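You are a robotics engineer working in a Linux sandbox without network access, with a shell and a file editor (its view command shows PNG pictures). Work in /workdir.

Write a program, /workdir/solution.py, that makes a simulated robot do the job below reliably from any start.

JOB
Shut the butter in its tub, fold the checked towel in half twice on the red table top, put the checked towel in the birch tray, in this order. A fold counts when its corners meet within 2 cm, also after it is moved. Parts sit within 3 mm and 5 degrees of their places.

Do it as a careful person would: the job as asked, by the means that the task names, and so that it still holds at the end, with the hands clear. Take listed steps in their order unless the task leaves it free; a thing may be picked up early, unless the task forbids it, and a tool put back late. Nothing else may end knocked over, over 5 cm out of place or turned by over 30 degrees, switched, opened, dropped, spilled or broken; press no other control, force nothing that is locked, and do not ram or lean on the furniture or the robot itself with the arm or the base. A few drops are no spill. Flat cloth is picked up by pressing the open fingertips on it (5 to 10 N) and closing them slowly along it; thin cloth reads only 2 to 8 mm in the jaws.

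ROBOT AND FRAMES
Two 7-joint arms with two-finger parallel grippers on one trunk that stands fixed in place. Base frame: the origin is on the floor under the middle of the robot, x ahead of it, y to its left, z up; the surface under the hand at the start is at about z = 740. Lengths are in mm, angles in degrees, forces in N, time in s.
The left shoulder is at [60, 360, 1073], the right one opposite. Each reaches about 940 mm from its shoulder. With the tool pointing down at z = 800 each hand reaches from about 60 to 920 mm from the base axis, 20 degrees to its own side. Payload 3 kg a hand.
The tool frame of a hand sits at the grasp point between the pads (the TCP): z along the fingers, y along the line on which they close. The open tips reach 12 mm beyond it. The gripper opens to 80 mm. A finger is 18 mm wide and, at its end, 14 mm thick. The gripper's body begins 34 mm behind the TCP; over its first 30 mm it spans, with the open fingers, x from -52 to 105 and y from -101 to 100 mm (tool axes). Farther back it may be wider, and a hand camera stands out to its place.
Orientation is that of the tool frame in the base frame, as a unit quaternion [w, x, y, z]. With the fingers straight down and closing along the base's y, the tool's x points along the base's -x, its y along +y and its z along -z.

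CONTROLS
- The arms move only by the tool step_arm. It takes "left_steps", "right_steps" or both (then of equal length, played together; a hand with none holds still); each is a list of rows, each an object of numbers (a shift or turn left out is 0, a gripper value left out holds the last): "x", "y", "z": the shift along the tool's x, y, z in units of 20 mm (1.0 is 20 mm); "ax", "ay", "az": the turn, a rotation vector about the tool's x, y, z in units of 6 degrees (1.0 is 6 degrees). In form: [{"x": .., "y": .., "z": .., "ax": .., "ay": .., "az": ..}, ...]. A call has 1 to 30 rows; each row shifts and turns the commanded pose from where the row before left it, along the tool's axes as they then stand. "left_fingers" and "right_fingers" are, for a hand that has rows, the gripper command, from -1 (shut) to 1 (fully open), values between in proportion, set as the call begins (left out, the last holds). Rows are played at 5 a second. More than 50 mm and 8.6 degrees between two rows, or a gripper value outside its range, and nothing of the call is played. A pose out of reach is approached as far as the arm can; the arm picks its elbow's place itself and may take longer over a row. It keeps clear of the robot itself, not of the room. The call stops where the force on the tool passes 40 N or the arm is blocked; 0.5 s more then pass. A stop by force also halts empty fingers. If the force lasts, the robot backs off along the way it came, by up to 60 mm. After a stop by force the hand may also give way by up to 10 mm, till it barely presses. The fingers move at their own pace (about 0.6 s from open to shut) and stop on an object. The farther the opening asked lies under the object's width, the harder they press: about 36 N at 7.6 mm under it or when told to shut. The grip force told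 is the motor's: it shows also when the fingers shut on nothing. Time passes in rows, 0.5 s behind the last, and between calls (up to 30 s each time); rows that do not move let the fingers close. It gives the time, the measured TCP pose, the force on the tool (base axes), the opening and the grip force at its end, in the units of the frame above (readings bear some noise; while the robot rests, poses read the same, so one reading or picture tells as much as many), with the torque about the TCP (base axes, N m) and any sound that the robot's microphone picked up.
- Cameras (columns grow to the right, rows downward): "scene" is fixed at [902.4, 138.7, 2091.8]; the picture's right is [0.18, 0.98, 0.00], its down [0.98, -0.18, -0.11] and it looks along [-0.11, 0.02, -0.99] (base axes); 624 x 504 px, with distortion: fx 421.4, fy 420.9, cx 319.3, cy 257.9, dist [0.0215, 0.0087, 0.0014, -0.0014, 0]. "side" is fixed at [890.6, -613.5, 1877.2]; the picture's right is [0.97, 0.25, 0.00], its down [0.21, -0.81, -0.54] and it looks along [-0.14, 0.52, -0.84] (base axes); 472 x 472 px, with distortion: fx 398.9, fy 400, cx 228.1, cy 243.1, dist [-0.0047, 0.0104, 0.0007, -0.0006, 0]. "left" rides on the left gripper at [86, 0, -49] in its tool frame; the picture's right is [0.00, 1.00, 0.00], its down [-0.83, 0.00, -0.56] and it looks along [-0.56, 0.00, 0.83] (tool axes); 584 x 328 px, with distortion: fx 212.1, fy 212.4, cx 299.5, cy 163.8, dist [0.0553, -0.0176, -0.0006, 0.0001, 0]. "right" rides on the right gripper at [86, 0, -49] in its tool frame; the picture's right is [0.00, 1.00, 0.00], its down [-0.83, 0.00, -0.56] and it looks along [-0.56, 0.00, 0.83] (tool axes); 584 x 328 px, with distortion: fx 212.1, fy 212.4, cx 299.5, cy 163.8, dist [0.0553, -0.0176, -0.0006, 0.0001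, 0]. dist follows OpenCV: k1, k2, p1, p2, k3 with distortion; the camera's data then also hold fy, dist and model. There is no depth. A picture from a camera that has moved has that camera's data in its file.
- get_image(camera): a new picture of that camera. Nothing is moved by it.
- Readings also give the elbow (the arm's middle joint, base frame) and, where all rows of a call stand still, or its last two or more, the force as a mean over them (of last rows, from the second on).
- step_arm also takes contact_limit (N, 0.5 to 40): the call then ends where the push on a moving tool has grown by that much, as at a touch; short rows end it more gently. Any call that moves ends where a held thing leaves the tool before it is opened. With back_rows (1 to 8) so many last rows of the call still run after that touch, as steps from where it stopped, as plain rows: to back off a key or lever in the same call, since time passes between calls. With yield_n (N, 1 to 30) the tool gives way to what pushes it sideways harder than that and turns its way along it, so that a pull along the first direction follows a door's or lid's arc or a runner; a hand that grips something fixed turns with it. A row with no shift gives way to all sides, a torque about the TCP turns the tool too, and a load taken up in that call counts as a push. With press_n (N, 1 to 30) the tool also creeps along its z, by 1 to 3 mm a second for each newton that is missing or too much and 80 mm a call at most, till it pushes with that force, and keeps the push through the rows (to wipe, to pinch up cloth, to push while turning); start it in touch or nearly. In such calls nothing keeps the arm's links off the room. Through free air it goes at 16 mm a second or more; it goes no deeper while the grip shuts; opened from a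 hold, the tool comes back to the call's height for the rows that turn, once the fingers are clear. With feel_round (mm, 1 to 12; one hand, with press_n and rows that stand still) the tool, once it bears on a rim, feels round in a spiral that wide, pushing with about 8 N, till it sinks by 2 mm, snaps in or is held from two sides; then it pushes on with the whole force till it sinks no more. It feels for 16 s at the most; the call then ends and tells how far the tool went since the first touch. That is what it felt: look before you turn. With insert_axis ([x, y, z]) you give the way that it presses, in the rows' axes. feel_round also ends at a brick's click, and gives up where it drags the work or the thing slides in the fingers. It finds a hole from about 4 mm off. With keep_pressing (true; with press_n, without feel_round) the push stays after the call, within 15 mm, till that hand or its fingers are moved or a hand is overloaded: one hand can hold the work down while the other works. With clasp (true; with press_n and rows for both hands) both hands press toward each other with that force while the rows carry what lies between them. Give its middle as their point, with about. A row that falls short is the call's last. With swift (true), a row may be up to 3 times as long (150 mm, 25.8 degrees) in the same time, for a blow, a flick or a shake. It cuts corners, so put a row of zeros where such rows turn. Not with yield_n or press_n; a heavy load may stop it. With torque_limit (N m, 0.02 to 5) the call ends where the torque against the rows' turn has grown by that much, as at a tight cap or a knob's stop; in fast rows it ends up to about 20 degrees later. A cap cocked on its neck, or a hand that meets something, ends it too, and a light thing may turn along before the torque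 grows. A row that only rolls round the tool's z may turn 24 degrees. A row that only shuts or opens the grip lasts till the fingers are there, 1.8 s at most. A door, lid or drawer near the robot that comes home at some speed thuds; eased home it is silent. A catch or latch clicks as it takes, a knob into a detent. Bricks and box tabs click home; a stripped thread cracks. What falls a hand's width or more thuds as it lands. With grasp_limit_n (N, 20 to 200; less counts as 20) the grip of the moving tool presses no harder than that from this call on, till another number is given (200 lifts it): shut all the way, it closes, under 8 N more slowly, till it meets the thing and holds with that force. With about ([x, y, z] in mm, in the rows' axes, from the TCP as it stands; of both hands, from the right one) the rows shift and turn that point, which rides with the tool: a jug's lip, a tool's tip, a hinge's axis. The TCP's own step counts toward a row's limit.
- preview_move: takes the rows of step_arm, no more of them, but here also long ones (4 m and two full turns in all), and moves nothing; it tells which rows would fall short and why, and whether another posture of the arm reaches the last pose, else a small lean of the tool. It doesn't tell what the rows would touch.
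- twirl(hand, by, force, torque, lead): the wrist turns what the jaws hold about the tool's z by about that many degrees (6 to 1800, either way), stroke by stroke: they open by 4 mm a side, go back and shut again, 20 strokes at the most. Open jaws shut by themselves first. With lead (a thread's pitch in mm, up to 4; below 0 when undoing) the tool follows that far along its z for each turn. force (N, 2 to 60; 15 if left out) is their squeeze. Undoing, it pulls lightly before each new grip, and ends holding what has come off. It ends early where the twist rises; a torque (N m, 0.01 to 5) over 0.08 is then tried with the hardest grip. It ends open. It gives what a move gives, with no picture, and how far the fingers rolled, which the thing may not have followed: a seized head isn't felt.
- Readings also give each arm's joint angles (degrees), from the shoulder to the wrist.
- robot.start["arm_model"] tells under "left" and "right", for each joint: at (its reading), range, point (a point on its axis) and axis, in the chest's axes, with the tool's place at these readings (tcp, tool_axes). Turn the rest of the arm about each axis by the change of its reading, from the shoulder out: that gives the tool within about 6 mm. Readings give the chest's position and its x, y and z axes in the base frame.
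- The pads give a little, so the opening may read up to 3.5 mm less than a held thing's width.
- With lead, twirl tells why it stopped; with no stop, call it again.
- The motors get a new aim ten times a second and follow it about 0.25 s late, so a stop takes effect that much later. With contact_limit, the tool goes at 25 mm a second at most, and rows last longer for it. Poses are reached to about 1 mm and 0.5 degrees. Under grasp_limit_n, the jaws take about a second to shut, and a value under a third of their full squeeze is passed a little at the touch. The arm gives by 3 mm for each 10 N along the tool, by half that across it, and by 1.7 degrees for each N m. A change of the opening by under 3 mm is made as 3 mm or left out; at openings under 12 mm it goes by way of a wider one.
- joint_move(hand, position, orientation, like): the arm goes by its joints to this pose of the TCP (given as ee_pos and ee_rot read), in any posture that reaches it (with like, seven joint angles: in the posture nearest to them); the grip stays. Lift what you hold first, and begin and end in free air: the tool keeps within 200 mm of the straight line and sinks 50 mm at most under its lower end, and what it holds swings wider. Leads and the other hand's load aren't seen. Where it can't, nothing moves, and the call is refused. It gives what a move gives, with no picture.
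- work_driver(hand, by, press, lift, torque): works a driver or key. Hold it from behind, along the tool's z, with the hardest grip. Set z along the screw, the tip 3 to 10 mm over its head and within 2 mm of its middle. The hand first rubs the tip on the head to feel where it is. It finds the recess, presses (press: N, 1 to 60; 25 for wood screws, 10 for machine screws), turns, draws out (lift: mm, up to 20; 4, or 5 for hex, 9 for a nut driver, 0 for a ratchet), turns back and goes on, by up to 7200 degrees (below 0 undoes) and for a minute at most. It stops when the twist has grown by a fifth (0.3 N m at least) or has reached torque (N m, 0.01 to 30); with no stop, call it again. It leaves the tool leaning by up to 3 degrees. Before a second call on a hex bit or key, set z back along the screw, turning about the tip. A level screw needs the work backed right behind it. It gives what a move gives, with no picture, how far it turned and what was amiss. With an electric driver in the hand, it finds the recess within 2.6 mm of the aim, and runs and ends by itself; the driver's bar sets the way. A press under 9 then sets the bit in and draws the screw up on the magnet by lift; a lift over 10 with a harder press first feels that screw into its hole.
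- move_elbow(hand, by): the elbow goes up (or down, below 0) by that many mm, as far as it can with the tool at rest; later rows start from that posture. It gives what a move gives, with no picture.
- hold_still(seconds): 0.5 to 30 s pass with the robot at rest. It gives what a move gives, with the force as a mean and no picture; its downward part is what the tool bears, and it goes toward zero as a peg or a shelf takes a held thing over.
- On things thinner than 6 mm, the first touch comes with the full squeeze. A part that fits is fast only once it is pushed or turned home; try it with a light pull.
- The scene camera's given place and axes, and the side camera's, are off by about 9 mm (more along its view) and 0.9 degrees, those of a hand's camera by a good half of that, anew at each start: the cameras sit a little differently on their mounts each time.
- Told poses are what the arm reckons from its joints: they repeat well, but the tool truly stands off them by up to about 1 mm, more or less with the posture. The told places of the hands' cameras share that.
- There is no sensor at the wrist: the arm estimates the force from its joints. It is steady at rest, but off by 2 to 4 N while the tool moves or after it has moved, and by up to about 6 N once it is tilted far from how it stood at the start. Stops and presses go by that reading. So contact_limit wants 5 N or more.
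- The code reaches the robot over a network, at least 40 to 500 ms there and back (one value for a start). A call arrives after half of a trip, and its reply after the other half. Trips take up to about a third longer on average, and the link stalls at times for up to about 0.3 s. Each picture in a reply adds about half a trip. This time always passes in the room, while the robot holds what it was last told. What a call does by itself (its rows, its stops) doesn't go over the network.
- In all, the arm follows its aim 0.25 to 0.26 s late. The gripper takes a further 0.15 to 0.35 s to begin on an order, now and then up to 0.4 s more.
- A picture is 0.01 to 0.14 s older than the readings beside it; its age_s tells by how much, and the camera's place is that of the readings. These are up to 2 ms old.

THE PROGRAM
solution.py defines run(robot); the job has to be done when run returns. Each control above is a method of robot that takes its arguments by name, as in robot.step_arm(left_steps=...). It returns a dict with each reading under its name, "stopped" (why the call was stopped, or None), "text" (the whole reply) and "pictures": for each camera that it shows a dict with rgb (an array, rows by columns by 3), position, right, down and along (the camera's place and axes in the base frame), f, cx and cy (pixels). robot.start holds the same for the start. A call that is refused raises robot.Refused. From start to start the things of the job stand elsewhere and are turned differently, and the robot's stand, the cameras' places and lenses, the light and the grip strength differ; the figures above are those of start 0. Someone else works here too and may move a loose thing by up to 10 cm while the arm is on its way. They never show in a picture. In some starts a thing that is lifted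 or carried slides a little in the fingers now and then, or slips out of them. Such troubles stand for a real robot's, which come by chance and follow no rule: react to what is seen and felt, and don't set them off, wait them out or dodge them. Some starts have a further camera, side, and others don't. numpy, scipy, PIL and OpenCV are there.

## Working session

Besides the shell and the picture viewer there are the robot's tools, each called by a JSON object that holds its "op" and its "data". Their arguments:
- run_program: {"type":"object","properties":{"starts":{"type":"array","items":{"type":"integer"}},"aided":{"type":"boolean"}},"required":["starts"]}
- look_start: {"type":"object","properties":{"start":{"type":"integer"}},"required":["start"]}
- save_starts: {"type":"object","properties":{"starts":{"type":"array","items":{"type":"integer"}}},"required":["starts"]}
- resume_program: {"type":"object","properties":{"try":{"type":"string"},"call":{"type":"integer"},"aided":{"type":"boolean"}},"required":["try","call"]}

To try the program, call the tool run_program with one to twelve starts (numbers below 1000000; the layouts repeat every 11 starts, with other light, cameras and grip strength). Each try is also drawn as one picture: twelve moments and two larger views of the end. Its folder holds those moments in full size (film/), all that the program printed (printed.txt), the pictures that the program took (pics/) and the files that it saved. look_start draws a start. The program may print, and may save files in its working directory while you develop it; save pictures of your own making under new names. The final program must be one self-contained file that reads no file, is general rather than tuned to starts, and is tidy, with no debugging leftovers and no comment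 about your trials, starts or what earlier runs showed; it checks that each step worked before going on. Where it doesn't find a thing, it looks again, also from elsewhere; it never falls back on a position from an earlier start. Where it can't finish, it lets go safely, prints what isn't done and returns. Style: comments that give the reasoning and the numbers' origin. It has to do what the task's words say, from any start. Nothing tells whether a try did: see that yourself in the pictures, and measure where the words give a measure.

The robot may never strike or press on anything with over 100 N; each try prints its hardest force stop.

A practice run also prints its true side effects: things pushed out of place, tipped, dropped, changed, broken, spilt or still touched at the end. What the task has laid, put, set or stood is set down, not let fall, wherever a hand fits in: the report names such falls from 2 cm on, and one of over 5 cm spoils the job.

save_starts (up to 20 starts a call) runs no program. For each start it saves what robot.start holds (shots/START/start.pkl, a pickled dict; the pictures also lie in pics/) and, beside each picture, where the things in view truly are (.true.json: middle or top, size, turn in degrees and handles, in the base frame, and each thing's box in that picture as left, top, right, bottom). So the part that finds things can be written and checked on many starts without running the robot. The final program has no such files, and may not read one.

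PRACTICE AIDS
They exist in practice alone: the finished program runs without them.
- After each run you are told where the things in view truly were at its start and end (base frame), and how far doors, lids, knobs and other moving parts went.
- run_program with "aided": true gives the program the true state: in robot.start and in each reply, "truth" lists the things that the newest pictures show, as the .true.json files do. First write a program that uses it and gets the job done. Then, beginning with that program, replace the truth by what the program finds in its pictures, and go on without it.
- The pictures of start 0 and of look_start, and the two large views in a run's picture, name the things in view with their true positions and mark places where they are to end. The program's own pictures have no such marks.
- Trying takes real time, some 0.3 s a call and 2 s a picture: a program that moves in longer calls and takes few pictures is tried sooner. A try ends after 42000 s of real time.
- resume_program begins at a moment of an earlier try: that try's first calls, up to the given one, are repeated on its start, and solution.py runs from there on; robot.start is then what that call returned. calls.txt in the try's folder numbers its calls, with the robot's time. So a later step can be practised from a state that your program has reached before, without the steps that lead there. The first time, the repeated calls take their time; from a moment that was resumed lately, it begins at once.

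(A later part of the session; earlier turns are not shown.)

View /workdir/runs/045_start123/film.png

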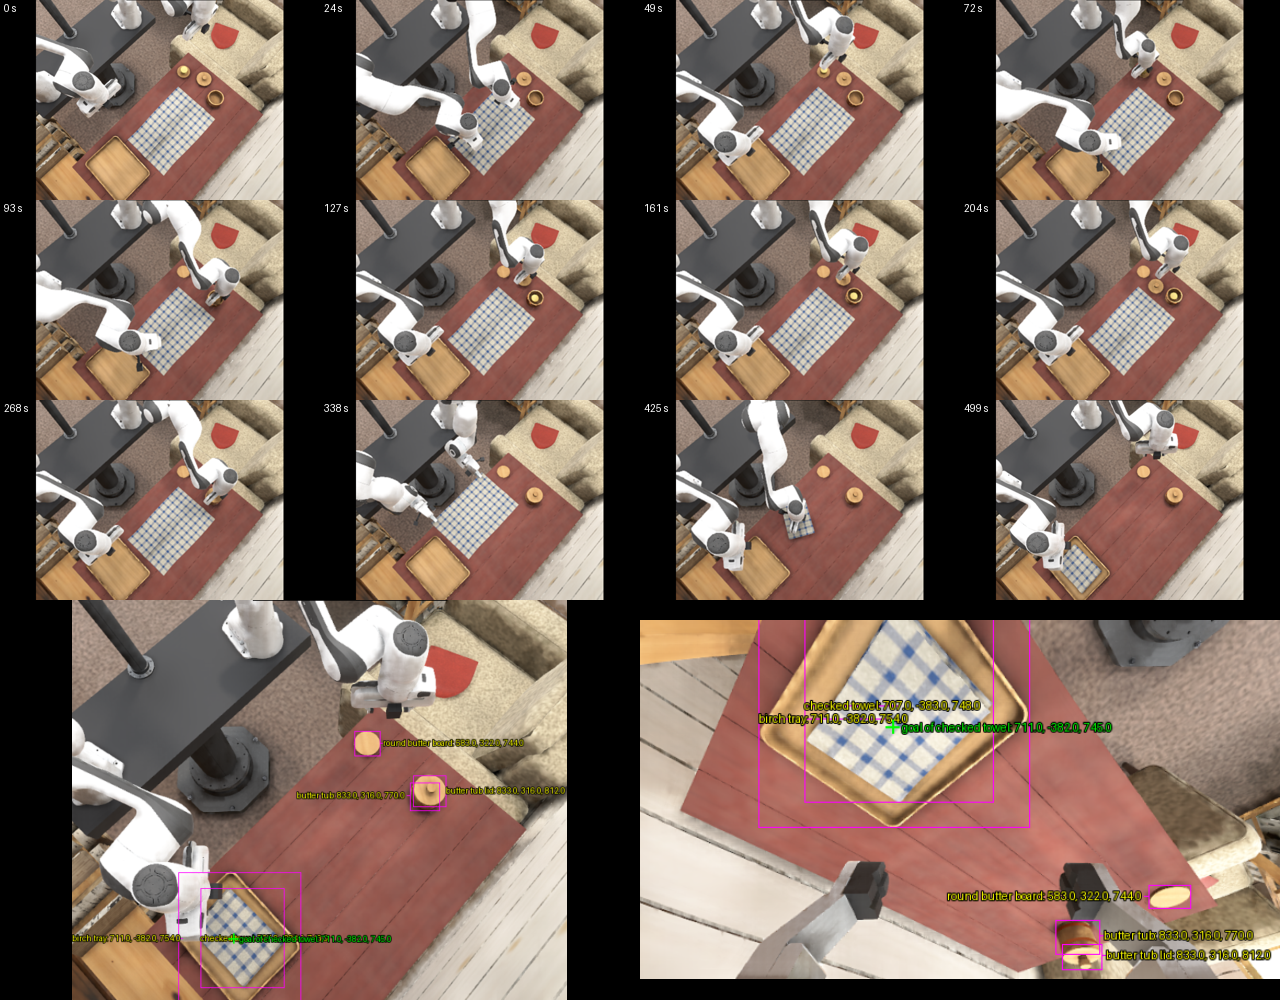

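View /workdir/runs/045_start114/film.png

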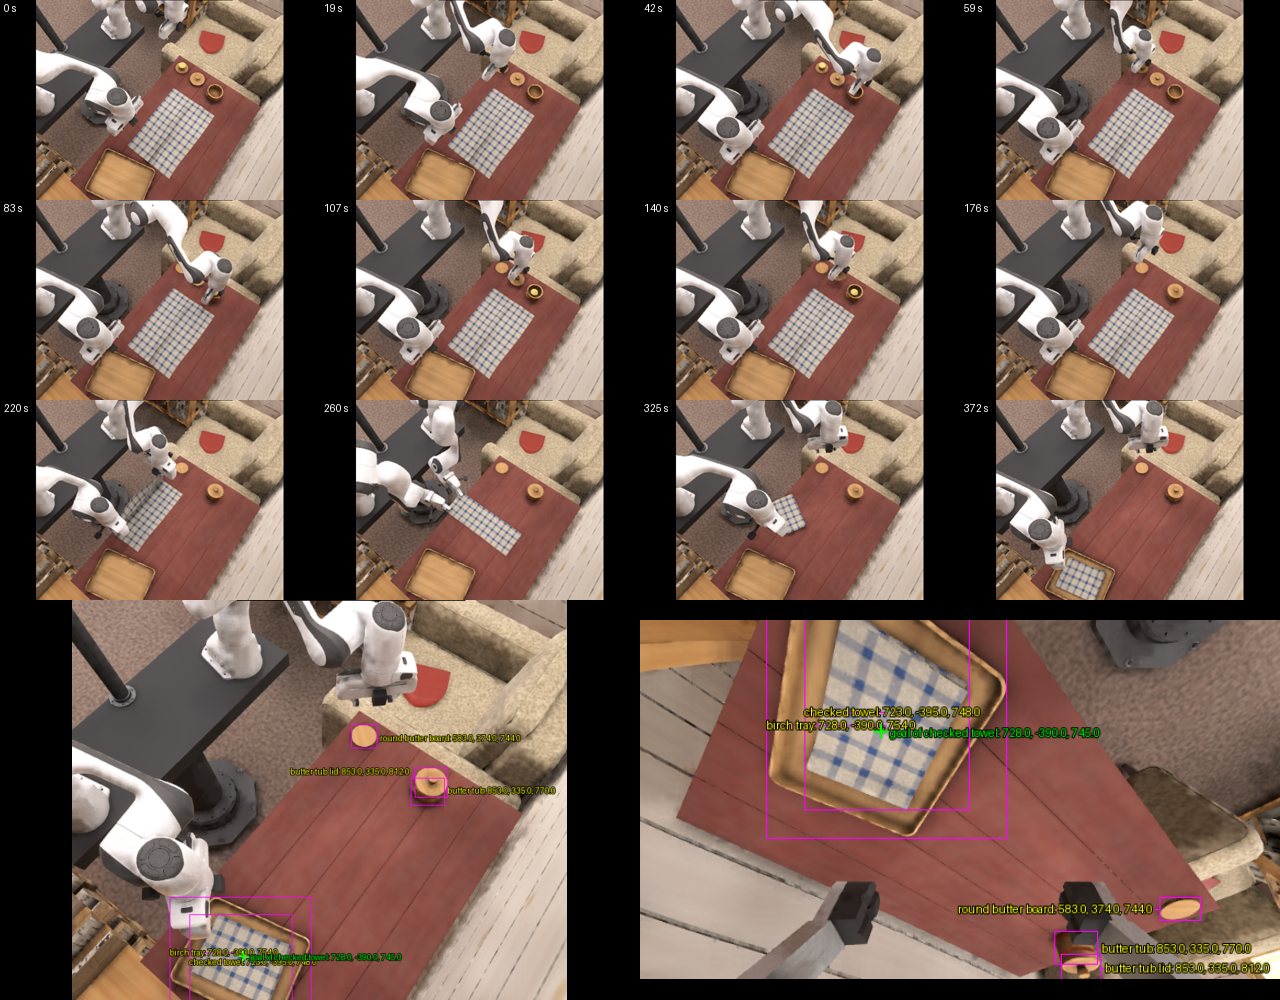

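```bash
cd /workdir && cmp solution.py runs/045_start123/solution.py && echo "same as run" && sed -n 1,400p solution.py
```

```text
same as run
"""Shut the butter in its tub, fold the checked towel twice and lay it in the birch tray.

Lengths are in mm and angles in degrees. Once the table is measured, all places are in its
frame: x runs away from the robot from the near edge, y to the left, z up from the top.
A hand's pose is (place of the fingertips, tool axes).

The towel is never pinched off the top, because a pinch lifts only the upper layers of a
folded one. It is slid till a strip stands over the near edge, and taken there by its faces.
"""
from collections import namedtuple

import cv2
import numpy as np
from scipy.ndimage import uniform_filter1d
from scipy.optimize import least_squares
from scipy.spatial.transform import Rotation

# The robot, from its description.
HANDS = ('left', 'right')
SIDE = {'left': 1, 'right': -1}
TABLE_HEIGHT = 740.0
TIP = 12.0                                  # the fingertips lie this far beyond the TCP
CAMERA = np.array([86.0, 0.0, -49.0 - TIP])  # a hand's camera, from its fingertips
SHOULDER = np.array([60.0, 360.0, 1073.0])
MOUNT_PLAY = np.array([5, 5, 5, 0.5, 0.5, 0.5])  # how far off a hand camera sits, mm and degrees
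WRIST_BACK, WRIST_ASIDE = 219.0, 88.0        # the wrist's middle, from the fingertips
STRETCH = 705.0  # shoulder to wrist; at 719 the elbow is straight, and may lock the wrong way
USUAL_POSTURE = [0, 0, 0, 120, 0, 60, 0]     # elbow up and wrist straight, as the arms begin
DOWN = np.diag([-1.0, 1.0, -1.0])           # fingers down, camera on the robot's side
UP = np.array([0.0, 0.0, 1.0])

# The things, measured in pictures. A round thing is known by the circles that show as edges:
# (radius, height over its foot, half, step). The half is the one turned to the camera, the
# other one, or both; the step says whether the brighter side lies inside or outside, and
# PLAIN that no edge may show there. `face` is (radius, height) of a ring of its own colour,
# and `sure` the edge score from which it counts as seen: about half of a clear view's.
NEAR, FAR, BOTH = 1, -1, 0
INSIDE, OUTSIDE, PLAIN = 1, -1, 0
Shape = namedtuple('Shape', 'name colour sure face circles')
TUB = Shape('tub', 'wood', 0.3, (44, 60),  # the rim, then two dark hoops
            [(41, 60, BOTH, OUTSIDE), (47, 60, FAR, INSIDE),
             (47.5, 52, NEAR, INSIDE), (47.5, 44, NEAR, OUTSIDE),
             (47.2, 14, NEAR, INSIDE), (47.0, 6, NEAR, OUTSIDE)])
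LID = Shape('lid', 'wood', 0.35, (36, 15),
            [(48, 8, NEAR, INSIDE), (47.7, 15, FAR, INSIDE), (39, 15, BOTH, PLAIN)])
HELD_LID = LID._replace(sure=0.3, face=None, circles=LID.circles[:1])  # the knob hides the far half
BUTTER = Shape('butter', 'butter', 0.2, (13, 36),
               [(21.7, 35.5, FAR, INSIDE), (22.5, 0.5, NEAR, INSIDE)])
BUTTER_WIDTH, BUTTER_HEIGHT = 45.0, 36.0
TUB_HEIGHT, TUB_FLOOR = 60.0, 12.0
LID_DISC, LID_SEAT, KNOB_WIDTH = 15.0, 53.0, 27.0
TRAY_SIZE, TRAY_RIM, TRAY_FLOOR, TRAY_WALL = np.array([305.0, 235.0]), 28.0, 5.0, 6.5

# How the work is done.
CLEAR = 110.0       # fingertips at this height pass over the shut tub and its knob
LOOKOUT = 280.0     # from this height a hand's camera takes in half of the table
MOST_LEAN = 8.0     # fingers that lean more don't fit into the tub beside the butter
LID_OPENING = 52.0  # the fingers clear the knob by 12 mm, and still stand on the lid
OVERHANG = 30.0     # enough towel for a finger's pad; a longer strip would hang straight down
GRIP_X = -8.0       # where the fingertips shut on that strip, clear of the table's edge
FLAT_LEAN = 75.0    # as nearly level as the fingers get there without the arm meeting the trunk
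SLANT = 30.0        # the packet hangs from its corner about this far off its long sides
TRIES = 6

Load = namedtuple('Load', 'name is_held put_back')
Round = namedtuple('Round', 'foot axis score')
Rect = namedtuple('Rect', 'centre angle size')  # size: along the angle, and across it


class Setback(Exception):
    """A step went wrong, and may be tried again after a new look."""


class Failed(Exception):
    """The job can't be finished."""


# ---------------------------------------------------------------------------- geometry

def unit(vector):
    return vector / (np.linalg.norm(vector, axis=-1, keepdims=True) + 1e-12)


def wrap(angle, period=360.0):
    return (angle + period / 2) % period - period / 2


def bearing(vector):
    return float(np.degrees(np.arctan2(vector[1], vector[0])))


def toward(angle):
    return np.array([np.cos(np.radians(angle)), np.sin(np.radians(angle))])


def at(place, z):
    return np.array([place[0], place[1], z], float)


def turn(axis, angle):
    return Rotation.from_euler(axis, angle, degrees=True).as_matrix()


def swing(tilt):
    """The turn by two angles about the level axes x and y."""
    return Rotation.from_rotvec(np.radians([tilt[0], tilt[1], 0.0])).as_matrix()


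def facing(yaw=0.0, lean=0.0, heading=0.0, roll=0.0):
    """Tool axes: fingers down and turned by yaw, then their tips swung out along heading."""
    return turn('z', heading) @ turn('y', -lean) @ turn('x', roll) @ turn('z', yaw - heading) @ DOWN


def slope(axis):
    return float(np.degrees(np.arccos(np.clip(axis[2], -1, 1))))


def tilt_of(axis):
    """The two angles of the swing that takes the vertical to this axis."""
    return unit(np.cross(UP, axis))[:2] * slope(axis)


def apart(one, other):
    """The distance between two places, seen from above."""
    return float(np.linalg.norm(np.subtract(one[:2], other[:2])))


def grid(low, high, step, z):
    x, y = np.meshgrid(np.arange(low[0], high[0], step), np.arange(low[1], high[1], step),
                       indexing='ij')
    return np.stack([x, y, np.full_like(x, z)], -1)


def rect_axes(rect):
    return np.array([toward(rect.angle), toward(rect.angle + 90)])


def corners(rect):
    signs = np.array([[1, 1], [-1, 1], [-1, -1], [1, -1]])
    return rect.centre + (signs * rect.size / 2) @ rect_axes(rect)


def margin(rect, points):
    """How far inside the rectangle each point lies; below 0 outside it."""
    return (rect.size / 2 - np.abs((points[..., :2] - rect.centre) @ rect_axes(rect).T)).min(-1)


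def enclosing(points):
    centre, size, angle = cv2.minAreaRect(points[:, :2].astype(np.float32))
    return Rect(np.array(centre), angle, np.array(size))


def aligned(rect, angle):
    """The same rectangle, told along the side that lies nearest to angle."""
    quarters = round(wrap(angle - rect.angle) / 90)
    return Rect(rect.centre, angle + wrap(rect.angle - angle, 90),
                rect.size[::-1] if quarters % 2 else rect.size)


def grown(mask, pixels):
    """The mask widened by so many pixels, or narrowed if that is below 0."""
    disc = cv2.getStructuringElement(cv2.MORPH_ELLIPSE, (2 * abs(pixels) + 1,) * 2)
    change = cv2.dilate if pixels > 0 else cv2.erode
    return change(mask.astype(np.uint8), disc, borderValue=0) > 0


def best_blob(mask, weight):
    """The connected part of the mask that holds the most weight; empty if none holds any."""
    count, labels = cv2.connectedComponents(mask.astype(np.uint8))
    sums = np.bincount(labels.ravel(), (weight * mask).ravel(), count)
    return (labels == sums.argmax()) & mask & (sums.max() > 0)


# ---------------------------------------------------------------------------- pictures

class View:
    """A hand camera's picture, with its colours sorted and its place in the table's frame."""

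    def __init__(self, picture, frame, mount, hand_pose, opening):
        origin, axes = frame
        camera_axes = np.column_stack([picture[key] for key in ('right', 'down', 'along')])
        self.told = (np.asarray(picture['position']) - origin) @ axes, axes.T @ camera_axes
        self.focal = np.array([picture['f'], picture.get('fy', picture['f'])])
        self.middle = np.array([picture['cx'], picture['cy']])
        self.distortion = picture.get('dist', np.zeros(5))
        self.remount(np.zeros(6) if mount is None else mount)
        self._sort_colours(picture['rgb'].astype(np.float32))
        self.free = np.zeros(picture['rgb'].shape[:2], np.float32)
        self.free[2:-2, 2:-2] = 1
        # Till the camera's mount is known, the fingers may show 10 mm off their told place.
        self._hide_fingers(hand_pose, opening, 12.0 if mount is None else 2.5)

    def remount(self, mount):
        place, axes = self.told
        self.place = place + axes @ mount[:3]
        self.axes = axes @ Rotation.from_rotvec(np.radians(mount[3:])).as_matrix()

    def _sort_colours(self, rgb):
        # Log ratios (green to red, blue to green) don't change in shadow. They are about
        # (-0.52, -0.10) for the table, (-0.27, -0.44) for wood, (-0.10, -0.52) for butter,
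        # (-0.05, -0.08) for the towel's white and (0.13, 0.26) for its blue. The table,
        # which is always in view, serves to take the camera's colour cast out.
        logs = np.log(cv2.GaussianBlur(rgb, (0, 0), 0.7) + 4)
        green, blue = logs[..., 1] - logs[..., 0], logs[..., 2] - logs[..., 1]
        reddish = (np.abs(green + 0.53) < 0.16) & (np.abs(blue + 0.08) < 0.18)
        if reddish.mean() > 0.03:
            green = green - np.median(green[reddish]) - 0.52
            blue = blue - np.median(blue[reddish]) - 0.10

        def over(value, limit, width=0.12):
            return np.clip((value - limit) / width + 0.5, 0, 1)

        yellow = green - blue / 2  # 0.16 for butter, 0 or less for all else
        table = over(-green, 0.34) * over(green, -0.8) * over(blue, -0.27)
        wood = over(green, -0.45) * over(-green, 0.12) * over(-blue, 0.27)
        # The first six run from 0 to 1. 'checks' is the red channel, in which the towel's pattern
        # is plainest. 'yellow' steps by about 1 at the butter's edge, and 'pale' at that of wood.
        self.layers = {
            'table': table,
            'room': 1 - table,
            'cloth': over(green, -0.27) * over(blue, -0.27),
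            'blue': over(blue, 0.1) * over(green, -0.02),
            'wood': cv2.morphologyEx(wood, cv2.MORPH_CLOSE, np.ones((5, 5))),  # over shadow lines
            'butter': over(yellow, 0.06) * over(-blue, 0.3),
            'checks': rgb[..., 0],
            'yellow': yellow / 0.25,
            'pale': (logs[..., 1] + 1.5 * green) / 0.7}

    def _hide_fingers(self, hand_pose, opening, play):
        # Each finger is a pad 18 by 14 mm, on a shank that runs back and outward.
        tip, axes = hand_pose
        pad = [(-play, play), (14 + play, play), (-play, -24), (18 + play, -24)]
        shank = [(-play, -12), (14 + play, -4), (8 - play, -60), (62 + play, -46)]
        for side in (1, -1):
            for part in (pad, shank):
                self.hide(np.array([tip + axes @ [x, side * (opening / 2 + y), z]
                                    for y, z in part for x in (-9 - play, 9 + play)]))

    def hide(self, points):
        """Leave out what lies behind the convex body that the points span."""
        outline = cv2.convexHull(np.round(self.pixels(points)).astype(np.int32))
        cv2.fillConvexPoly(self.free, outline, 0)

    def pixels(self, points):
        x, y, depth = np.moveaxis((points - self.place) @ self.axes, -1, 0)
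        depth = np.maximum(depth, 1e-3)
        # The lens model folds back far outside the picture, so rays are cut off just outside.
        x, y = np.clip(x / depth, -1.7, 1.7), np.clip(y / depth, -1.1, 1.1)
        k1, k2, p1, p2, k3 = self.distortion
        r = x * x + y * y
        gain = 1 + r * (k1 + r * (k2 + r * k3))
        return self.middle + self.focal * np.stack(
            [x * gain + 2 * p1 * x * y + p2 * (r + 2 * x * x),
             y * gain + p1 * (r + 2 * y * y) + 2 * p2 * x * y], -1)

    def sample(self, points, *names):
        """Where the points (rows by columns by 3) can be seen, and the named layers there."""
        pixels = self.pixels(points).astype(np.float32)
        free, *values = [cv2.remap(layer, pixels, None, cv2.INTER_LINEAR)
                         for layer in [self.free] + [self.layers[name] for name in names]]
        return [free > 0.99] + values


def merged(views, points, *names):
    """Masks over a grid of points, each point taken from the camera most nearly above it."""
    nearest = np.full(points.shape[:2], np.inf)
    masks = np.zeros((len(names),) + nearest.shape, bool)
    for view in views:
        free, *values = view.sample(points, *names)
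        slant = np.linalg.norm(points[..., :2] - view.place[:2], axis=-1) / view.place[2]
        better = free & (slant < nearest)
        nearest[better] = slant[better]
        masks[:, better] = np.array(values)[:, better] > 0.5
    return masks


# ---------------------------------------------------------------------------- calibration

def calibrate(views, towel):
    """The error of one camera's mount, from views of the open towel at several yaws.

    With the right mount all views put each check in the same place. The checks repeat, so
    the towel's outline is brought to agree first, and the checks only after that.
    """
    low, high = corners(towel).min(0) - 40, corners(towel).max(0) + 40
    mount = _agree_on_outline(views, grid(low, high, 5.0, 1.0))
    for view in views:
        view.remount(mount)
    rays, known = _match_checks(views, grid(low, high, 1.0, 1.0))
    if len(rays) < 30:
        raise Setback('too little of the towel shows to adjust the cameras')

    def misfit(guess):
        for view in views:
            view.remount(guess)
        places = np.array([view.place for view in views])
        lines = np.einsum('kab,nkb->nka', np.array([view.axes for view in views]), rays)
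        across = (np.eye(3) - lines[..., None] * lines[..., None, :]) * known[..., None, None]
        spots = np.linalg.solve(across.sum(1), np.einsum('nkab,kb->na', across, places)[..., None])
        misses = np.einsum('nkab,nkb->nka', across, spots[:, None, :, 0] - places)[known]
        # Rays meet within some 0.4 mm. Flat cloth lies 1.5 mm high; creases drop out as outliers.
        return np.r_[misses.ravel() / 0.4, spots[:, 2, 0] - 1.5, guess / MOUNT_PLAY]

    mount = least_squares(misfit, mount, loss='cauchy', x_scale=MOUNT_PLAY).x
    if np.median(np.abs(misfit(mount))) > 1:
        raise Setback('the views of the towel disagree')
    return mount


def _agree_on_outline(views, points):
    seen = np.array([grown(view.sample(points)[0], -4) for view in views])

    def misfit(guess):
        for view in views:
            view.remount(guess)
        maps = seen * [cv2.GaussianBlur(view.sample(points, 'cloth')[1], (0, 0), 1.5)
                       for view in views]
        mean = maps.sum(0) / np.maximum(seen.sum(0), 1)
        return np.r_[(maps - mean)[seen], 0.3 * guess / MOUNT_PLAY]

    mount = np.zeros(6)
    for _ in range(6):
        slopes = np.column_stack([(misfit(mount + 0.2 * step) - misfit(mount - 0.2 * step)) / 0.4
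                                  for step in np.diag(MOUNT_PLAY)])
        mount = mount - MOUNT_PLAY * np.linalg.lstsq(slopes, misfit(mount), rcond=None)[0]
    return mount


def _match_checks(views, points):
    """Rays (in camera axes) to spots of the pattern that three or more views show."""
    half, reach = 20, 7  # a patch spans one 35 mm check; the search stays within a quarter
    plans = [view.sample(points, 'checks') for view in views]
    window = np.ones((2 * (half + reach) + 1,) * 2, np.uint8)
    seen = [cv2.erode(free.astype(np.uint8), window, borderValue=0) for free, _ in plans]

    def cut(k, i, j, size):
        return plans[k][1][i - size:i + size + 1, j - size:j + size + 1]

    def peak(before, top, after):
        return (before - after) / (2 * (before - 2 * top + after) - 1e-9)

    rays, known = [], []
    for i in range(40, points.shape[0] - 39, half):
        for j in range(40, points.shape[1] - 39, half):
            showing = sorted((k for k in range(len(views)) if seen[k][i, j]),
                             key=lambda k: np.linalg.norm(views[k].place - points[i, j]))
            found = {}
            for k in showing:
                fit = cv2.matchTemplate(cut(k, i, j, half + reach), cut(showing[0], i, j, half),
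                                        cv2.TM_CCOEFF_NORMED)
                a, b = np.unravel_index(fit.argmax(), fit.shape)
                if fit[a, b] > 0.85 and 0 < a < 2 * reach and 0 < b < 2 * reach:
                    shift = [a + peak(*fit[a - 1:a + 2, b]), b + peak(*fit[a, b - 1:b + 2]), reach]
                    found[k] = unit(points[i, j] + shift - reach - views[k].place) @ views[k].axes
            if len(found) >= 3:
                rays.append([found.get(k, UP) for k in range(len(views))])
                known.append([k in found for k in range(len(views))])
    return np.array(rays), np.array(known)


# ---------------------------------------------------------------------------- round things

def rings(tilts, count):
    """For each tilt the thing's axis, and count directions round that axis."""
    turns = Rotation.from_rotvec(np.radians(np.c_[tilts, np.zeros(len(tilts))])).as_matrix()
    angles = np.linspace(0, 2 * np.pi, count, endpoint=False)
    spokes = np.c_[np.cos(angles), np.sin(angles), np.zeros(count)]
    return turns[:, None, :, 2], np.einsum('nab,kb->nka', turns, spokes)


def edge_score(views, shape, poses, blur, count):
    """How well the shape's circles lie on edges: up to 1, for rows of (x, y, z, two tilts)."""
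    axis, spokes = rings(poses[:, 3:], count)
    # Wood is told from its ground by brightness, butter from its wooden board by colour.
    layer = 'pale' if shape.colour == 'wood' else 'yellow'
    total, seen, due, flaws = np.zeros((4, len(poses)))
    for view in views:
        for radius, height, half, step in shape.circles:
            points = poses[:, None, :3] + axis * height + spokes * radius
            sight = view.place - points
            shown = half * (spokes * sight).sum(-1) >= 0
            pixel = np.linalg.norm(sight, axis=-1, keepdims=True) / view.focal[0]
            span = spokes * (5.0 if step == PLAIN else np.maximum(1.3 * pixel, blur))
            free_in, inner = view.sample(points - span, layer)
            free_out, outer = view.sample(points + span, layer)
            free = shown & free_in & free_out
            edge = np.tanh(inner - outer) * free
            if step == PLAIN:
                flaws += np.abs(edge).sum(1)
            else:
                total += step * edge.sum(1)
                seen += free.sum(1)
                due += shown.sum(1)
    # A thing may be half hidden, but a short piece of a curve proves nothing.
    return (total - flaws) / np.maximum(seen, np.maximum(0.55 * due, 0.3 * count * len(views)))


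def match(view, shape, thing):
    return edge_score([view], shape, np.r_[thing.foot, tilt_of(thing.axis)][None], 1.0, 60)[0]
```

```bash
cd /workdir && sed -n 400,900p solution.py
```

```text
def fit_round(views, shape, pose, free=2, step=2.0):
    """The best pose near the given one; free is 2 (x, y), 3 (and z) or 5 (and the tilts)."""
    # Height and place trade off along the line of sight, so height is varied along that line.
    moves = np.diag([1, 1, 1, 1.5, 1.5])
    moves[2, :3] = 1.5 * unit(views[0].place - pose[:3])
    lattice = np.array(np.meshgrid(*[(0, -1, 1)] * free)).reshape(free, -1).T @ moves[:free]
    while step > 0.2:
        for _ in range(12):
            scores = edge_score(views, shape, pose + step * lattice, step, 60)
            pose = pose + step * lattice[scores.argmax()]
            if scores.argmax() == 0:
                break
        step /= 2
    return Round(pose[:3], swing(pose[3:])[:, 2], float(scores.max()))


def find_round(views, shape, low, high, heights=(0.0,), free=2):
    """The best match for the shape between two corners on the table, or None."""
    found, tilts = [], [np.zeros(2)]
    if free == 5:  # a lid with one edge in the tub slopes by up to 20 degrees
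        tilts += [14 * toward(angle) for angle in range(0, 360, 60)]
    for z, tilt in ((z, tilt) for z in heights for tilt in tilts):
        feet = grid(low, high, 2.0, z)
        if shape.face:
            radius, height = shape.face
            spokes = rings(np.zeros((1, 2)), 8)[1][0]
            votes = sum(merged(views, feet + spoke * radius + UP * height, shape.colour)[0]
                        .astype(int) for spoke in spokes)
            feet = feet[votes >= 4]
        poses = np.pad(feet.reshape(-1, 3), ((0, 0), (0, 2))) + np.r_[0, 0, 0, tilt]
        if not len(poses):
            continue
        scores = np.concatenate([edge_score(views, shape, part, 2.0, 24)
                                 for part in np.array_split(poses, len(poses) // 8000 + 1)])
        for _ in range(2 if shape.face else 6):
            best = poses[scores.argmax()]
            found.append(fit_round(views, shape, best, free))
            scores[np.linalg.norm(poses - best, axis=1) < 15] = -1
    return max(found, key=lambda thing: thing.score, default=None)


# ---------------------------------------------------------------------------- rectangles

def border(views, rect, height, colour, grounds, reach):
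    """Where the colour meets its ground near the rectangle: rows of (x, y, side, trust).

    What hangs over the near edge is left out, as its height isn't known.
    """
    half = 8  # samples; a border needs 8 mm of each colour, as colours blur over 2 to 3 pixels
    across = np.arange(-reach - 8, reach + 8.1, 0.5)
    found = [np.zeros((0, 4))]
    for side in range(4):
        depth, length = np.roll(rect.size, side)
        normal, tangent = toward(rect.angle + 90 * side), toward(rect.angle + 90 * side + 90)
        along = np.arange(8 - length / 2, max(length / 2 - 8, 1), 4.0)
        lines = rect.centre + along[:, None, None] * tangent + np.outer(depth / 2 + across, normal)
        on_side = []
        for view in views:
            # A camera outside of this side sees the thing's foot against the table, else its top.
            outside = (view.place[:2] - rect.centre) @ normal - depth / 2
            points = np.dstack([lines, np.full(lines.shape[:2], 0.0 if outside > 0 else height)])
            free, inner, *outer = view.sample(points, colour, *grounds)
            inner, outer = uniform_filter1d([inner * free, sum(outer) * free], 2 * half)
            steps = inner[:, :-2 * half] * outer[:, 2 * half:]
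            trust = 1 / np.hypot(1, (height / 2 + 2) * outside / view.place[2])
            on_side += [(*line[step.argmax() + half], side, trust)
                        for line, step in zip(lines, steps)
                        if step.max() > 0.6 and line[step.argmax() + half, 0] > 4]
        if len(on_side) > len(along) / 5:
            found.append(on_side)
    return np.vstack(found)


def fit_rect(views, guess, size, height, colour, grounds, reach=15):
    """The rectangle through a thing's border, and how far the border strays from it.

    Where only one of two opposite sides shows, the given size places the other.
    """
    rect = guess
    for reach in (reach, max(reach // 2, 12)):
        found = border(views, rect, height, colour, grounds, reach)
        sides = found[:, 2].astype(int)
        if len(set(sides % 2)) < 2:
            return None, np.inf

        def gaps(p):
            normals = toward(p[2] + 90 * sides).T
            return ((found[:, :2] - p[:2]) * normals).sum(1) - p[3:][sides % 2] / 2

        p = least_squares(lambda p: np.r_[gaps(p) * found[:, 3], 0.2 * (p[3:] - size)],
                          np.r_[rect.centre, rect.angle, rect.size], loss='soft_l1').x
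        rect = Rect(p[:2], p[2], p[3:])
    return rect, float(np.percentile(np.abs(gaps(p) * found[:, 3]), 95))


def cloth_corners(views, rect, height):
    """A cloth's four corners. Its sides bow by some mm, so only their last 60 mm are gone by."""
    found = border(views, rect, height, 'cloth', ['table', 'wood'], 15)
    places = corners(rect)
    for k, corner in enumerate(corners(rect)):
        for side in (k, (k + 1) % 4):
            points = found[found[:, 2] == side]
            distance = np.linalg.norm(points[:, :2] - corner, axis=1)
            points, distance = points[distance < 60], distance[distance < 60]
            if len(points) > 5:
                normal = toward(rect.angle + 90 * side)
                gaps = (points[:, :2] - corner) @ normal
                # A line through them, whose slope is held back where they are few.
                line = least_squares(lambda p: np.r_[(p[0] + p[1] * distance - gaps) * points[:, 3],
                                                     15 * p[1]], [0, 0], loss='soft_l1').x
                places[k] += line[0] * normal
    return places


def find_table(views):
    """The red top, roughly, in the base frame; and the barest spot on it within easy reach."""
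    points = grid((250, -900), (1400, 900), 5.0, 0.0)
    red = merged(views, points, 'table')[0]
    # It is closed over the joints between its boards. Only patches over 40 mm wide count toward
    # its outline, which drops the small red things that show behind its edges.
    top = best_blob(grown(red, 3), 1) & grown(grown(red, -4), 4)
    if top.sum() < 2000:  # cells, a twelfth of the top
        return None, None
    room = cv2.distanceTransform(top.astype(np.uint8), cv2.DIST_L2, 5)
    room[(points[..., 0] > 780) | (np.abs(points[..., 1]) > 450)] = 0
    return aligned(enclosing(points[top]), 0), points.reshape(-1, 3)[room.argmax()]


def table_grid(table, step, z):
    points = grid(corners(table).min(0), corners(table).max(0), step, z)
    return points, margin(table, points) > 5


def find_towel(views, table, angle):
    """The rectangle round as much of the towel as lies on the table, or None."""
    points, on_table = table_grid(table, 3.0, 2.0)
    cloth, blue = merged(views, points, 'cloth', 'blue')
    towel = best_blob(grown(grown(cloth & on_table, -2), 2), blue)
    return aligned(enclosing(points[towel]), angle) if towel.sum() > 1000 else None


def find_tray(views, table, known=None):
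    """The tray, told along its length, or None.

    Half of it must show, since the tub too looks like a corner of it. Near where it is known to
    stand a tenth will do, and its known angle tells which side is which.
    """
    step = 5.0
    points, on_table = table_grid(table, step, TRAY_RIM / 2)
    wood, red = merged(views, points, 'wood', 'table') & on_table
    allowed = np.linalg.norm(points[..., :2] - known.centre, axis=-1) < 130 if known else on_table
    stencil = grid((-225, -225), (226, 226), step, 0)
    best, guess = (0.1 if known else 0.5) * TRAY_SIZE.prod() / step ** 2, None
    for angle in known.angle + np.arange(-24, 25, 4) if known else range(-90, 90, 4):
        # Wood inside the outline and red in a band round it count for it, the reverse against.
        inside = margin(Rect(np.zeros(2), angle, TRAY_SIZE), stencil)
        kernel = np.sign(inside) * (inside > -10)
        scores = allowed * cv2.filter2D(wood - red.astype(float), -1, kernel,
                                        borderType=cv2.BORDER_CONSTANT)
        if scores.max() > best:
            best = scores.max()
            guess = Rect(points.reshape(-1, 3)[scores.argmax(), :2], angle, TRAY_SIZE)
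    if guess is None:
        return None
    tray, stray = fit_rect(views, guess, TRAY_SIZE, TRAY_RIM, 'wood', ['table'], 20)
    return tray if stray < 6 and np.abs(tray.size - TRAY_SIZE).max() < 15 else None


# ---------------------------------------------------------------------------- arms

class Arms:
    """The two hands: their poses in the table's frame, their moves and their cameras."""

    def __init__(self, robot):
        self.robot, self.reading = robot, robot.start
        self.frame = UP * TABLE_HEIGHT, np.eye(3)
        self.mounts = dict.fromkeys(HANDS)
        self.load = self.stuck = None

    def pose(self, hand):
        origin, axes = self.frame
        tool = Rotation.from_quat(np.roll(self.reading[f'{hand}_ee_rot'], -1)).as_matrix()
        return (self.reading[f'{hand}_ee_pos'] + TIP * tool[:, 2] - origin) @ axes, axes.T @ tool

    def tip(self, hand):
        return self.pose(hand)[0]

    def opening(self, hand):
        return self.reading[f'{hand}_grip_width']

    def squeeze(self, hand):
        """The grip force as a mean of three readings, since one scatters by 0.4 N."""
        forces = []
        for _ in range(3):
            self.stay([hand], 1)
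            forces.append(self.reading[f'{hand}_gripper_force'])
        return np.mean(forces)

    def shoulder(self, hand):
        origin, axes = self.frame
        return (SHOULDER * [1, SIDE[hand], 1] - origin) @ axes

    def lean_for(self, hand, place, heading=None):
        """The least lean that brings a place within reach, and its heading (outward by default)."""
        line = place - self.shoulder(hand)
        heading = bearing(line) if heading is None else heading
        for lean in np.arange(0, 70, 0.5):
            fingers = facing(0, lean, heading)[:, 2]
            wrist = line - WRIST_BACK * fingers
            aside = np.linalg.norm(np.cross(wrist, fingers)) - WRIST_ASIDE
            if np.hypot(wrist @ fingers, aside) < STRETCH:
                break
        return lean, heading

    def reaching(self, hand, place, yaw=0.0):
        """The pose at a place with the fingers as nearly upright as the arm allows."""
        return place, facing(yaw, *self.lean_for(hand, place))

    def look(self, *hands):
        return [View(self.robot.get_image(camera=hand)['pictures'][hand], self.frame,
                     self.mounts[hand], self.pose(hand), self.opening(hand)) for hand in hands]

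    def _play(self, rows, opening, **options):
        for hand in rows:
            options[f'{hand}_steps'] = rows[hand]
            if opening is not None:
                options[f'{hand}_fingers'] = float(np.clip(opening / 40 - 1, -1, 1))
        self.reading = self.robot.step_arm(**options)
        return self.reading['stopped']

    def stay(self, hands, rows, opening=None, **options):
        """Let rows pass at rest, while the fingers move or the tools press down."""
        self._play({hand: [{}] * rows for hand in hands}, opening, **options)

    def _paths(self, ways, step, turning):
        """Poses in even steps along the ways, the hands keeping time with each other."""
        def numbers(hand, pose):
            # Yaw is counted from the middle of the wrist's range, so no turn runs into its stop.
            tilt, middle = tilt_of(-pose[1][:, 2]), -55 * SIDE[hand]
            yaw = bearing(-(swing(tilt).T @ pose[1])[:, 0])
            return np.r_[pose[0], tilt, middle + wrap(yaw - middle)]

        marks = np.array([[numbers(hand, pose) for pose in [self.pose(hand)] + way]
                          for hand, way in ways.items()]).swapaxes(0, 1)
        path = [marks[0]]
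        for start, end in zip(marks, marks[1:]):
            change = end - start
            shifts = np.linalg.norm(change[:, :3], axis=1) / step
            turns = (np.linalg.norm(change[:, 3:5], axis=1) + np.abs(change[:, 5])) / turning
            path += list(np.linspace(start, end, int(max(*shifts, *turns)) + 2)[1:])
        path.append(path[-1])  # a row at rest, so that a picture taken next is a still one
        return {hand: [(p[k, :3], swing(p[k, 3:5]) @ facing(p[k, 5])) for p in path]
                for k, hand in enumerate(ways)}

    @staticmethod
    def _row(start, end):
        shift = (end[0] - start[0] - TIP * (end[1] - start[1])[:, 2]) @ start[1] / 20
        twist = np.degrees(Rotation.from_matrix(start[1].T @ end[1]).as_rotvec()) / 6
        return dict(zip(('x', 'y', 'z', 'ax', 'ay', 'az'), map(float, [*shift, *twist])))

    @staticmethod
    def _gap(one, other):
        """How far two poses differ; a degree counts as 3 mm, what it makes at the wrist."""
        twist = np.degrees(Rotation.from_matrix(one[1].T @ other[1]).magnitude())
        return np.linalg.norm(one[0] - other[0]) + 3 * twist

    def go(self, ways, opening=None, step=40.0, turning=8.0, **options):
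        """Move hands together, each through its list of poses. True if a touch ended it.

        A call takes 30 rows, and may end early; the way is then gone on with from there.
        """
        for _ in range(6):
            paths = self._paths(ways, step, turning)
            stop = self._play({hand: list(map(self._row, path[:30], path[1:]))
                               for hand, path in paths.items()}, opening, **options)
            if stop and 'left the tool' in stop:  # a light grip can seem lost when it isn't
                self.check_load()
            elif stop and 'contact_limit' in options:
                return True
            elif stop:
                raise Setback(f'a move was stopped: {stop}')
            gaps = np.array([[self._gap(pose, self.pose(hand)) for pose in path]
                             for hand, path in paths.items()])
            if not stop and gaps[:, -1].max() < 20 and gaps.shape[1] <= 31:
                return False
            reached = min(gaps.sum(0).argmin(), 30, gaps.shape[1] - 2)
            ways = {hand: path[reached + 1:] for hand, path in paths.items()}
        self.stuck = list(ways)[gaps[:, -1].argmax()]
        raise Setback(f"the {self.stuck} arm can't follow")

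    def unwind(self):
        """Bring an arm that couldn't follow back to its usual posture, by its joints."""
        hand, self.stuck = self.stuck, None
        if hand and self.tip(hand)[2] > 60:  # such a move may sink by 50 mm
            self.reading = self.robot.joint_move(
                hand=hand, position=[620, 320 * SIDE[hand], TABLE_HEIGHT + LOOKOUT],
                orientation=[0, 0, 1, 0], like=USUAL_POSTURE)

    def move(self, hand, *poses, **options):
        return self.go({hand: list(poses)}, **options)

    def settle(self, hand, pose, **options):
        """Go to a pose exactly. The first move after a touch ends some mm off, the next doesn't."""
        for _ in range(3):
            self.move(hand, pose, **options)
            miss = np.linalg.norm(self.tip(hand) - pose[0])
            if miss < 1.2:
                break
        if miss > 4:
            raise Setback(f'the {hand} hand fell {miss:.0f} mm short of its place')

    def lower(self, hand, place, axes):
        """Go on slowly, and stop at a touch. The force reading wanders by up to 4 N."""
        return self.move(hand, (place, axes), contact_limit=6)

    def rise(self, hands, z, **options):
        """Lift the hands straight up, to this height at least."""
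        self.go({hand: [(at(self.tip(hand), max(z, self.tip(hand)[2])), self.pose(hand)[1])]
                 for hand in hands}, **options)

    def check_load(self):
        if self.load and not self.load.is_held():
            name, self.load = self.load.name, None
            raise Setback(f'the {name} slipped out of the fingers')


# ---------------------------------------------------------------------------- the scene

def park(arms, *hands):
    """Lift hands out of the way, each to its own side."""
    arms.rise(hands, CLEAR)
    arms.go({hand: [(np.array([110, 320 * SIDE[hand], LOOKOUT]), facing(-45 * SIDE[hand]))]
             for hand in hands})


def survey(arms):
    """Find the table, adjust the cameras, and move the frame to the table's near edge."""
    arms.frame = UP * TABLE_HEIGHT, np.eye(3)
    arms.mounts = dict.fromkeys(HANDS)

    def look_from(middle, x, y, z, yaw, lean):
        arms.go({hand: [(at(middle, z) + [x, side * y, 0], facing(-side * yaw, lean, -side * yaw))]
                 for hand, side in SIDE.items()}, opening=80)
        return arms.look(*HANDS)

    # The hands begin in the middle of their reach, and then try nearer and to each side.
    for middle in ((640, 0), (500, 0), (600, 200), (600, -200)):
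        views = (look_from(middle, 0, 190, LOOKOUT, 0, -8)
                 + look_from(middle, 20, 200, LOOKOUT, 60, 0))
        table, bare = find_table(views)
        towel = table and find_towel(views, table, 0)
        if towel:
            break
    else:
        raise Setback("the red table top and the towel aren't to be seen")

    # The top's height is only told roughly, so it is felt.
    hand = 'left' if bare[1] > 0 else 'right'
    arms.move(hand, (at(bare, CLEAR), DOWN), (at(bare, 30), DOWN), opening=0)
    touched = arms.move(hand, (at(bare, -30), DOWN), step=2.5, contact_limit=10)
    if touched:
        arms.stay([hand], 6, press_n=10)
        arms.frame = UP * (TABLE_HEIGHT + arms.tip(hand)[2]), np.eye(3)
    arms.rise([hand], LOOKOUT)
    if not touched:
        raise Setback("the table top can't be felt")

    # From high and low and turned all ways, so that each of the mount's six errors shows.
    middle = np.clip(towel.centre, (600, -150), (790, 150))
    pairs = [look_from(middle, *place) for place in (
        (-140, 190, LOOKOUT, 0, -8), (-80, 160, 150, 0, 0), (-60, 150, 150, 85, -10),
        (-80, 160, 150, 170, 0), (-120, 200, 180, 60, 12))]
    for hand, views in zip(HANDS, zip(*pairs)):
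        arms.mounts[hand] = calibrate(views, towel)

    views = [view for pair in pairs for view in pair]
    table = find_table(views)[0] or table
    table, stray = fit_rect(views, table, table.size, 0, 'table', ['room'], 40)
    if stray > 6:
        raise Setback("the table's edges can't be made out")
    axes = turn('z', table.angle)
    centre = at(table.centre, 0) @ axes
    arms.frame = arms.frame[0] + axes[:, 0] * (centre[0] - table.size[0] / 2), axes
    return Rect(np.array([table.size[0] / 2, centre[1]]), 0.0, table.size)


def overviews(arms):
    """Views from over each half of the table, and then from other places."""
    for x, y, yaw in ((125, 300, 0), (30, 170, 0), (230, 340, 60), (230, 200, 140)):
        arms.rise(HANDS, CLEAR)
        arms.go({hand: [(np.array([x, side * y, LOOKOUT]), facing(-side * yaw))]
                 for hand, side in SIDE.items()}, opening=80)
        for hand in HANDS:
            yield arms.look(hand)[0]


def hand_for(place):
    return 'left' if place[1] > 0 else 'right'


def pull_nearer(arms, hand, hook, z, distance):
    """Hook the shut fingers inside an open vessel, and slide it toward the shoulder."""
    _, axes = arms.reaching(hand, at(hook, z))
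    end = hook + distance * unit(arms.shoulder(hand)[:2] - hook)
    arms.settle(hand, (at(hook, CLEAR), axes), opening=0)
    if not arms.lower(hand, at(hook, z), axes):
        arms.move(hand, (at(end, z), axes), (at(end + 8 * unit(hook - end), z), axes), step=8)
    arms.rise([hand], CLEAR)


# ---------------------------------------------------------------------------- butter and lid

def on_tub(thing):
    return thing.foot[2] > 35


class Dairy:
    """Puts the butter in the tub and the lid on it, with the hand on the tub's side."""

    def __init__(self, arms, table):
        self.arms, self.table = arms, table
        self.hand = self.tub = None

    # -- looking

    def locate(self, shape, heights, free):
        """Search the table for a thing at these heights, and measure it from close above."""
        low, high = corners(self.table).min(0), corners(self.table).max(0)
        for view in overviews(self.arms):
            rough = find_round([view], shape, low, high, heights)
            if rough and rough.score > shape.sure:
                self.hand = self.hand or hand_for(rough.foot)
                thing = self.inspect(shape, rough.foot, heights, free)
                if thing:
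                    return thing
        raise Setback(f"the {shape.name} isn't to be seen")

    def inspect(self, shape, foot, heights, free):
        """Measure a thing from beside and from above it, which gives its height too."""
        arms, hand = self.arms, self.hand
        z = max(foot[2] + 100, CLEAR if shape is BUTTER else TUB_HEIGHT + 80)
        arms.rise([hand], CLEAR)
        views = []
        for aside in (-70 * SIDE[hand], 0):
            arms.move(hand, arms.reaching(hand, at(foot, z) + [0, aside, 0]), opening=66)
            views += arms.look(hand)
        thing = find_round(views, shape, foot[:2] - 40, foot[:2] + 40, heights, free)
        # It must show at that place in both pictures, or it was moved between them.
        if thing and all(match(view, shape, thing) > shape.sure for view in views):
            return thing
        return None

    def in_hand(self, shape, depth):
        """Where a thing's foot is from the fingertips, if it is about where it should be."""
        tip = self.arms.tip(self.hand)
        foot = tip - UP * depth
        thing = find_round(self.arms.look(self.hand), shape, foot[:2] - 12, foot[:2] + 12,
                           [foot[2]], 2 if shape is BUTTER else 3)
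        return thing.foot - tip if thing and thing.score > shape.sure else None

    def tub_below(self, body):
        """The tub, seen past the held thing: (radius, lowest and highest z from the tips)."""
        radius, *heights = body
        tip = self.arms.tip(self.hand)
        views = self.arms.look(self.hand)
        views[0].hide(np.array([tip + at(radius * toward(angle), z)
                                for angle in range(0, 360, 15) for z in heights]))
        for reach in (8, 130):
            tub = find_round(views, TUB._replace(face=None), tip[:2] - reach, tip[:2] + reach)
            if tub.score > TUB.sure:
                return tub
        return None

    # -- handling

    def find_tub(self):
        """Find the open tub, and bring it nearer if the fingers would have to lean to reach it."""
        for _ in range(3):
            self.tub = ((self.tub and self.inspect(TUB, self.tub.foot, [0], 2))
                        or self.locate(TUB, [0], 2))
            lean, heading = self.arms.lean_for(self.hand, self.tub.foot)
            if lean < MOST_LEAN:
                return
            # The shut fingers begin 15 mm clear of the wall, and stay over any butter inside.
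            # A degree of lean is worth 3.6 mm of reach.
            pull_nearer(self.arms, self.hand, self.tub.foot[:2] - 15 * toward(heading),
                        TUB_FLOOR + BUTTER_HEIGHT + 4, 3.6 * lean + 20)
            self.tub = self.tub._replace(foot=at(self.arms.tip(self.hand), 0) + [22, 0, 0])
        raise Setback('the tub stands out of reach')

    def grip_axes(self, thing):
        """Fingers that lean as they must at the tub, and keep clear of it here."""
        lean, heading = self.arms.lean_for(self.hand, self.tub.foot)
        # Taken square, a thing that tips away from the robot uses up that much of the lean.
        tipped = np.degrees(thing.axis[:2] @ toward(heading))
        lean = max(lean, self.arms.lean_for(self.hand, thing.foot)[0] + max(tipped, 0))
        yaw = heading
        if 45 < apart(thing.foot, self.tub.foot) < 120:
            yaw = wrap(bearing(self.tub.foot - thing.foot), 180)
```

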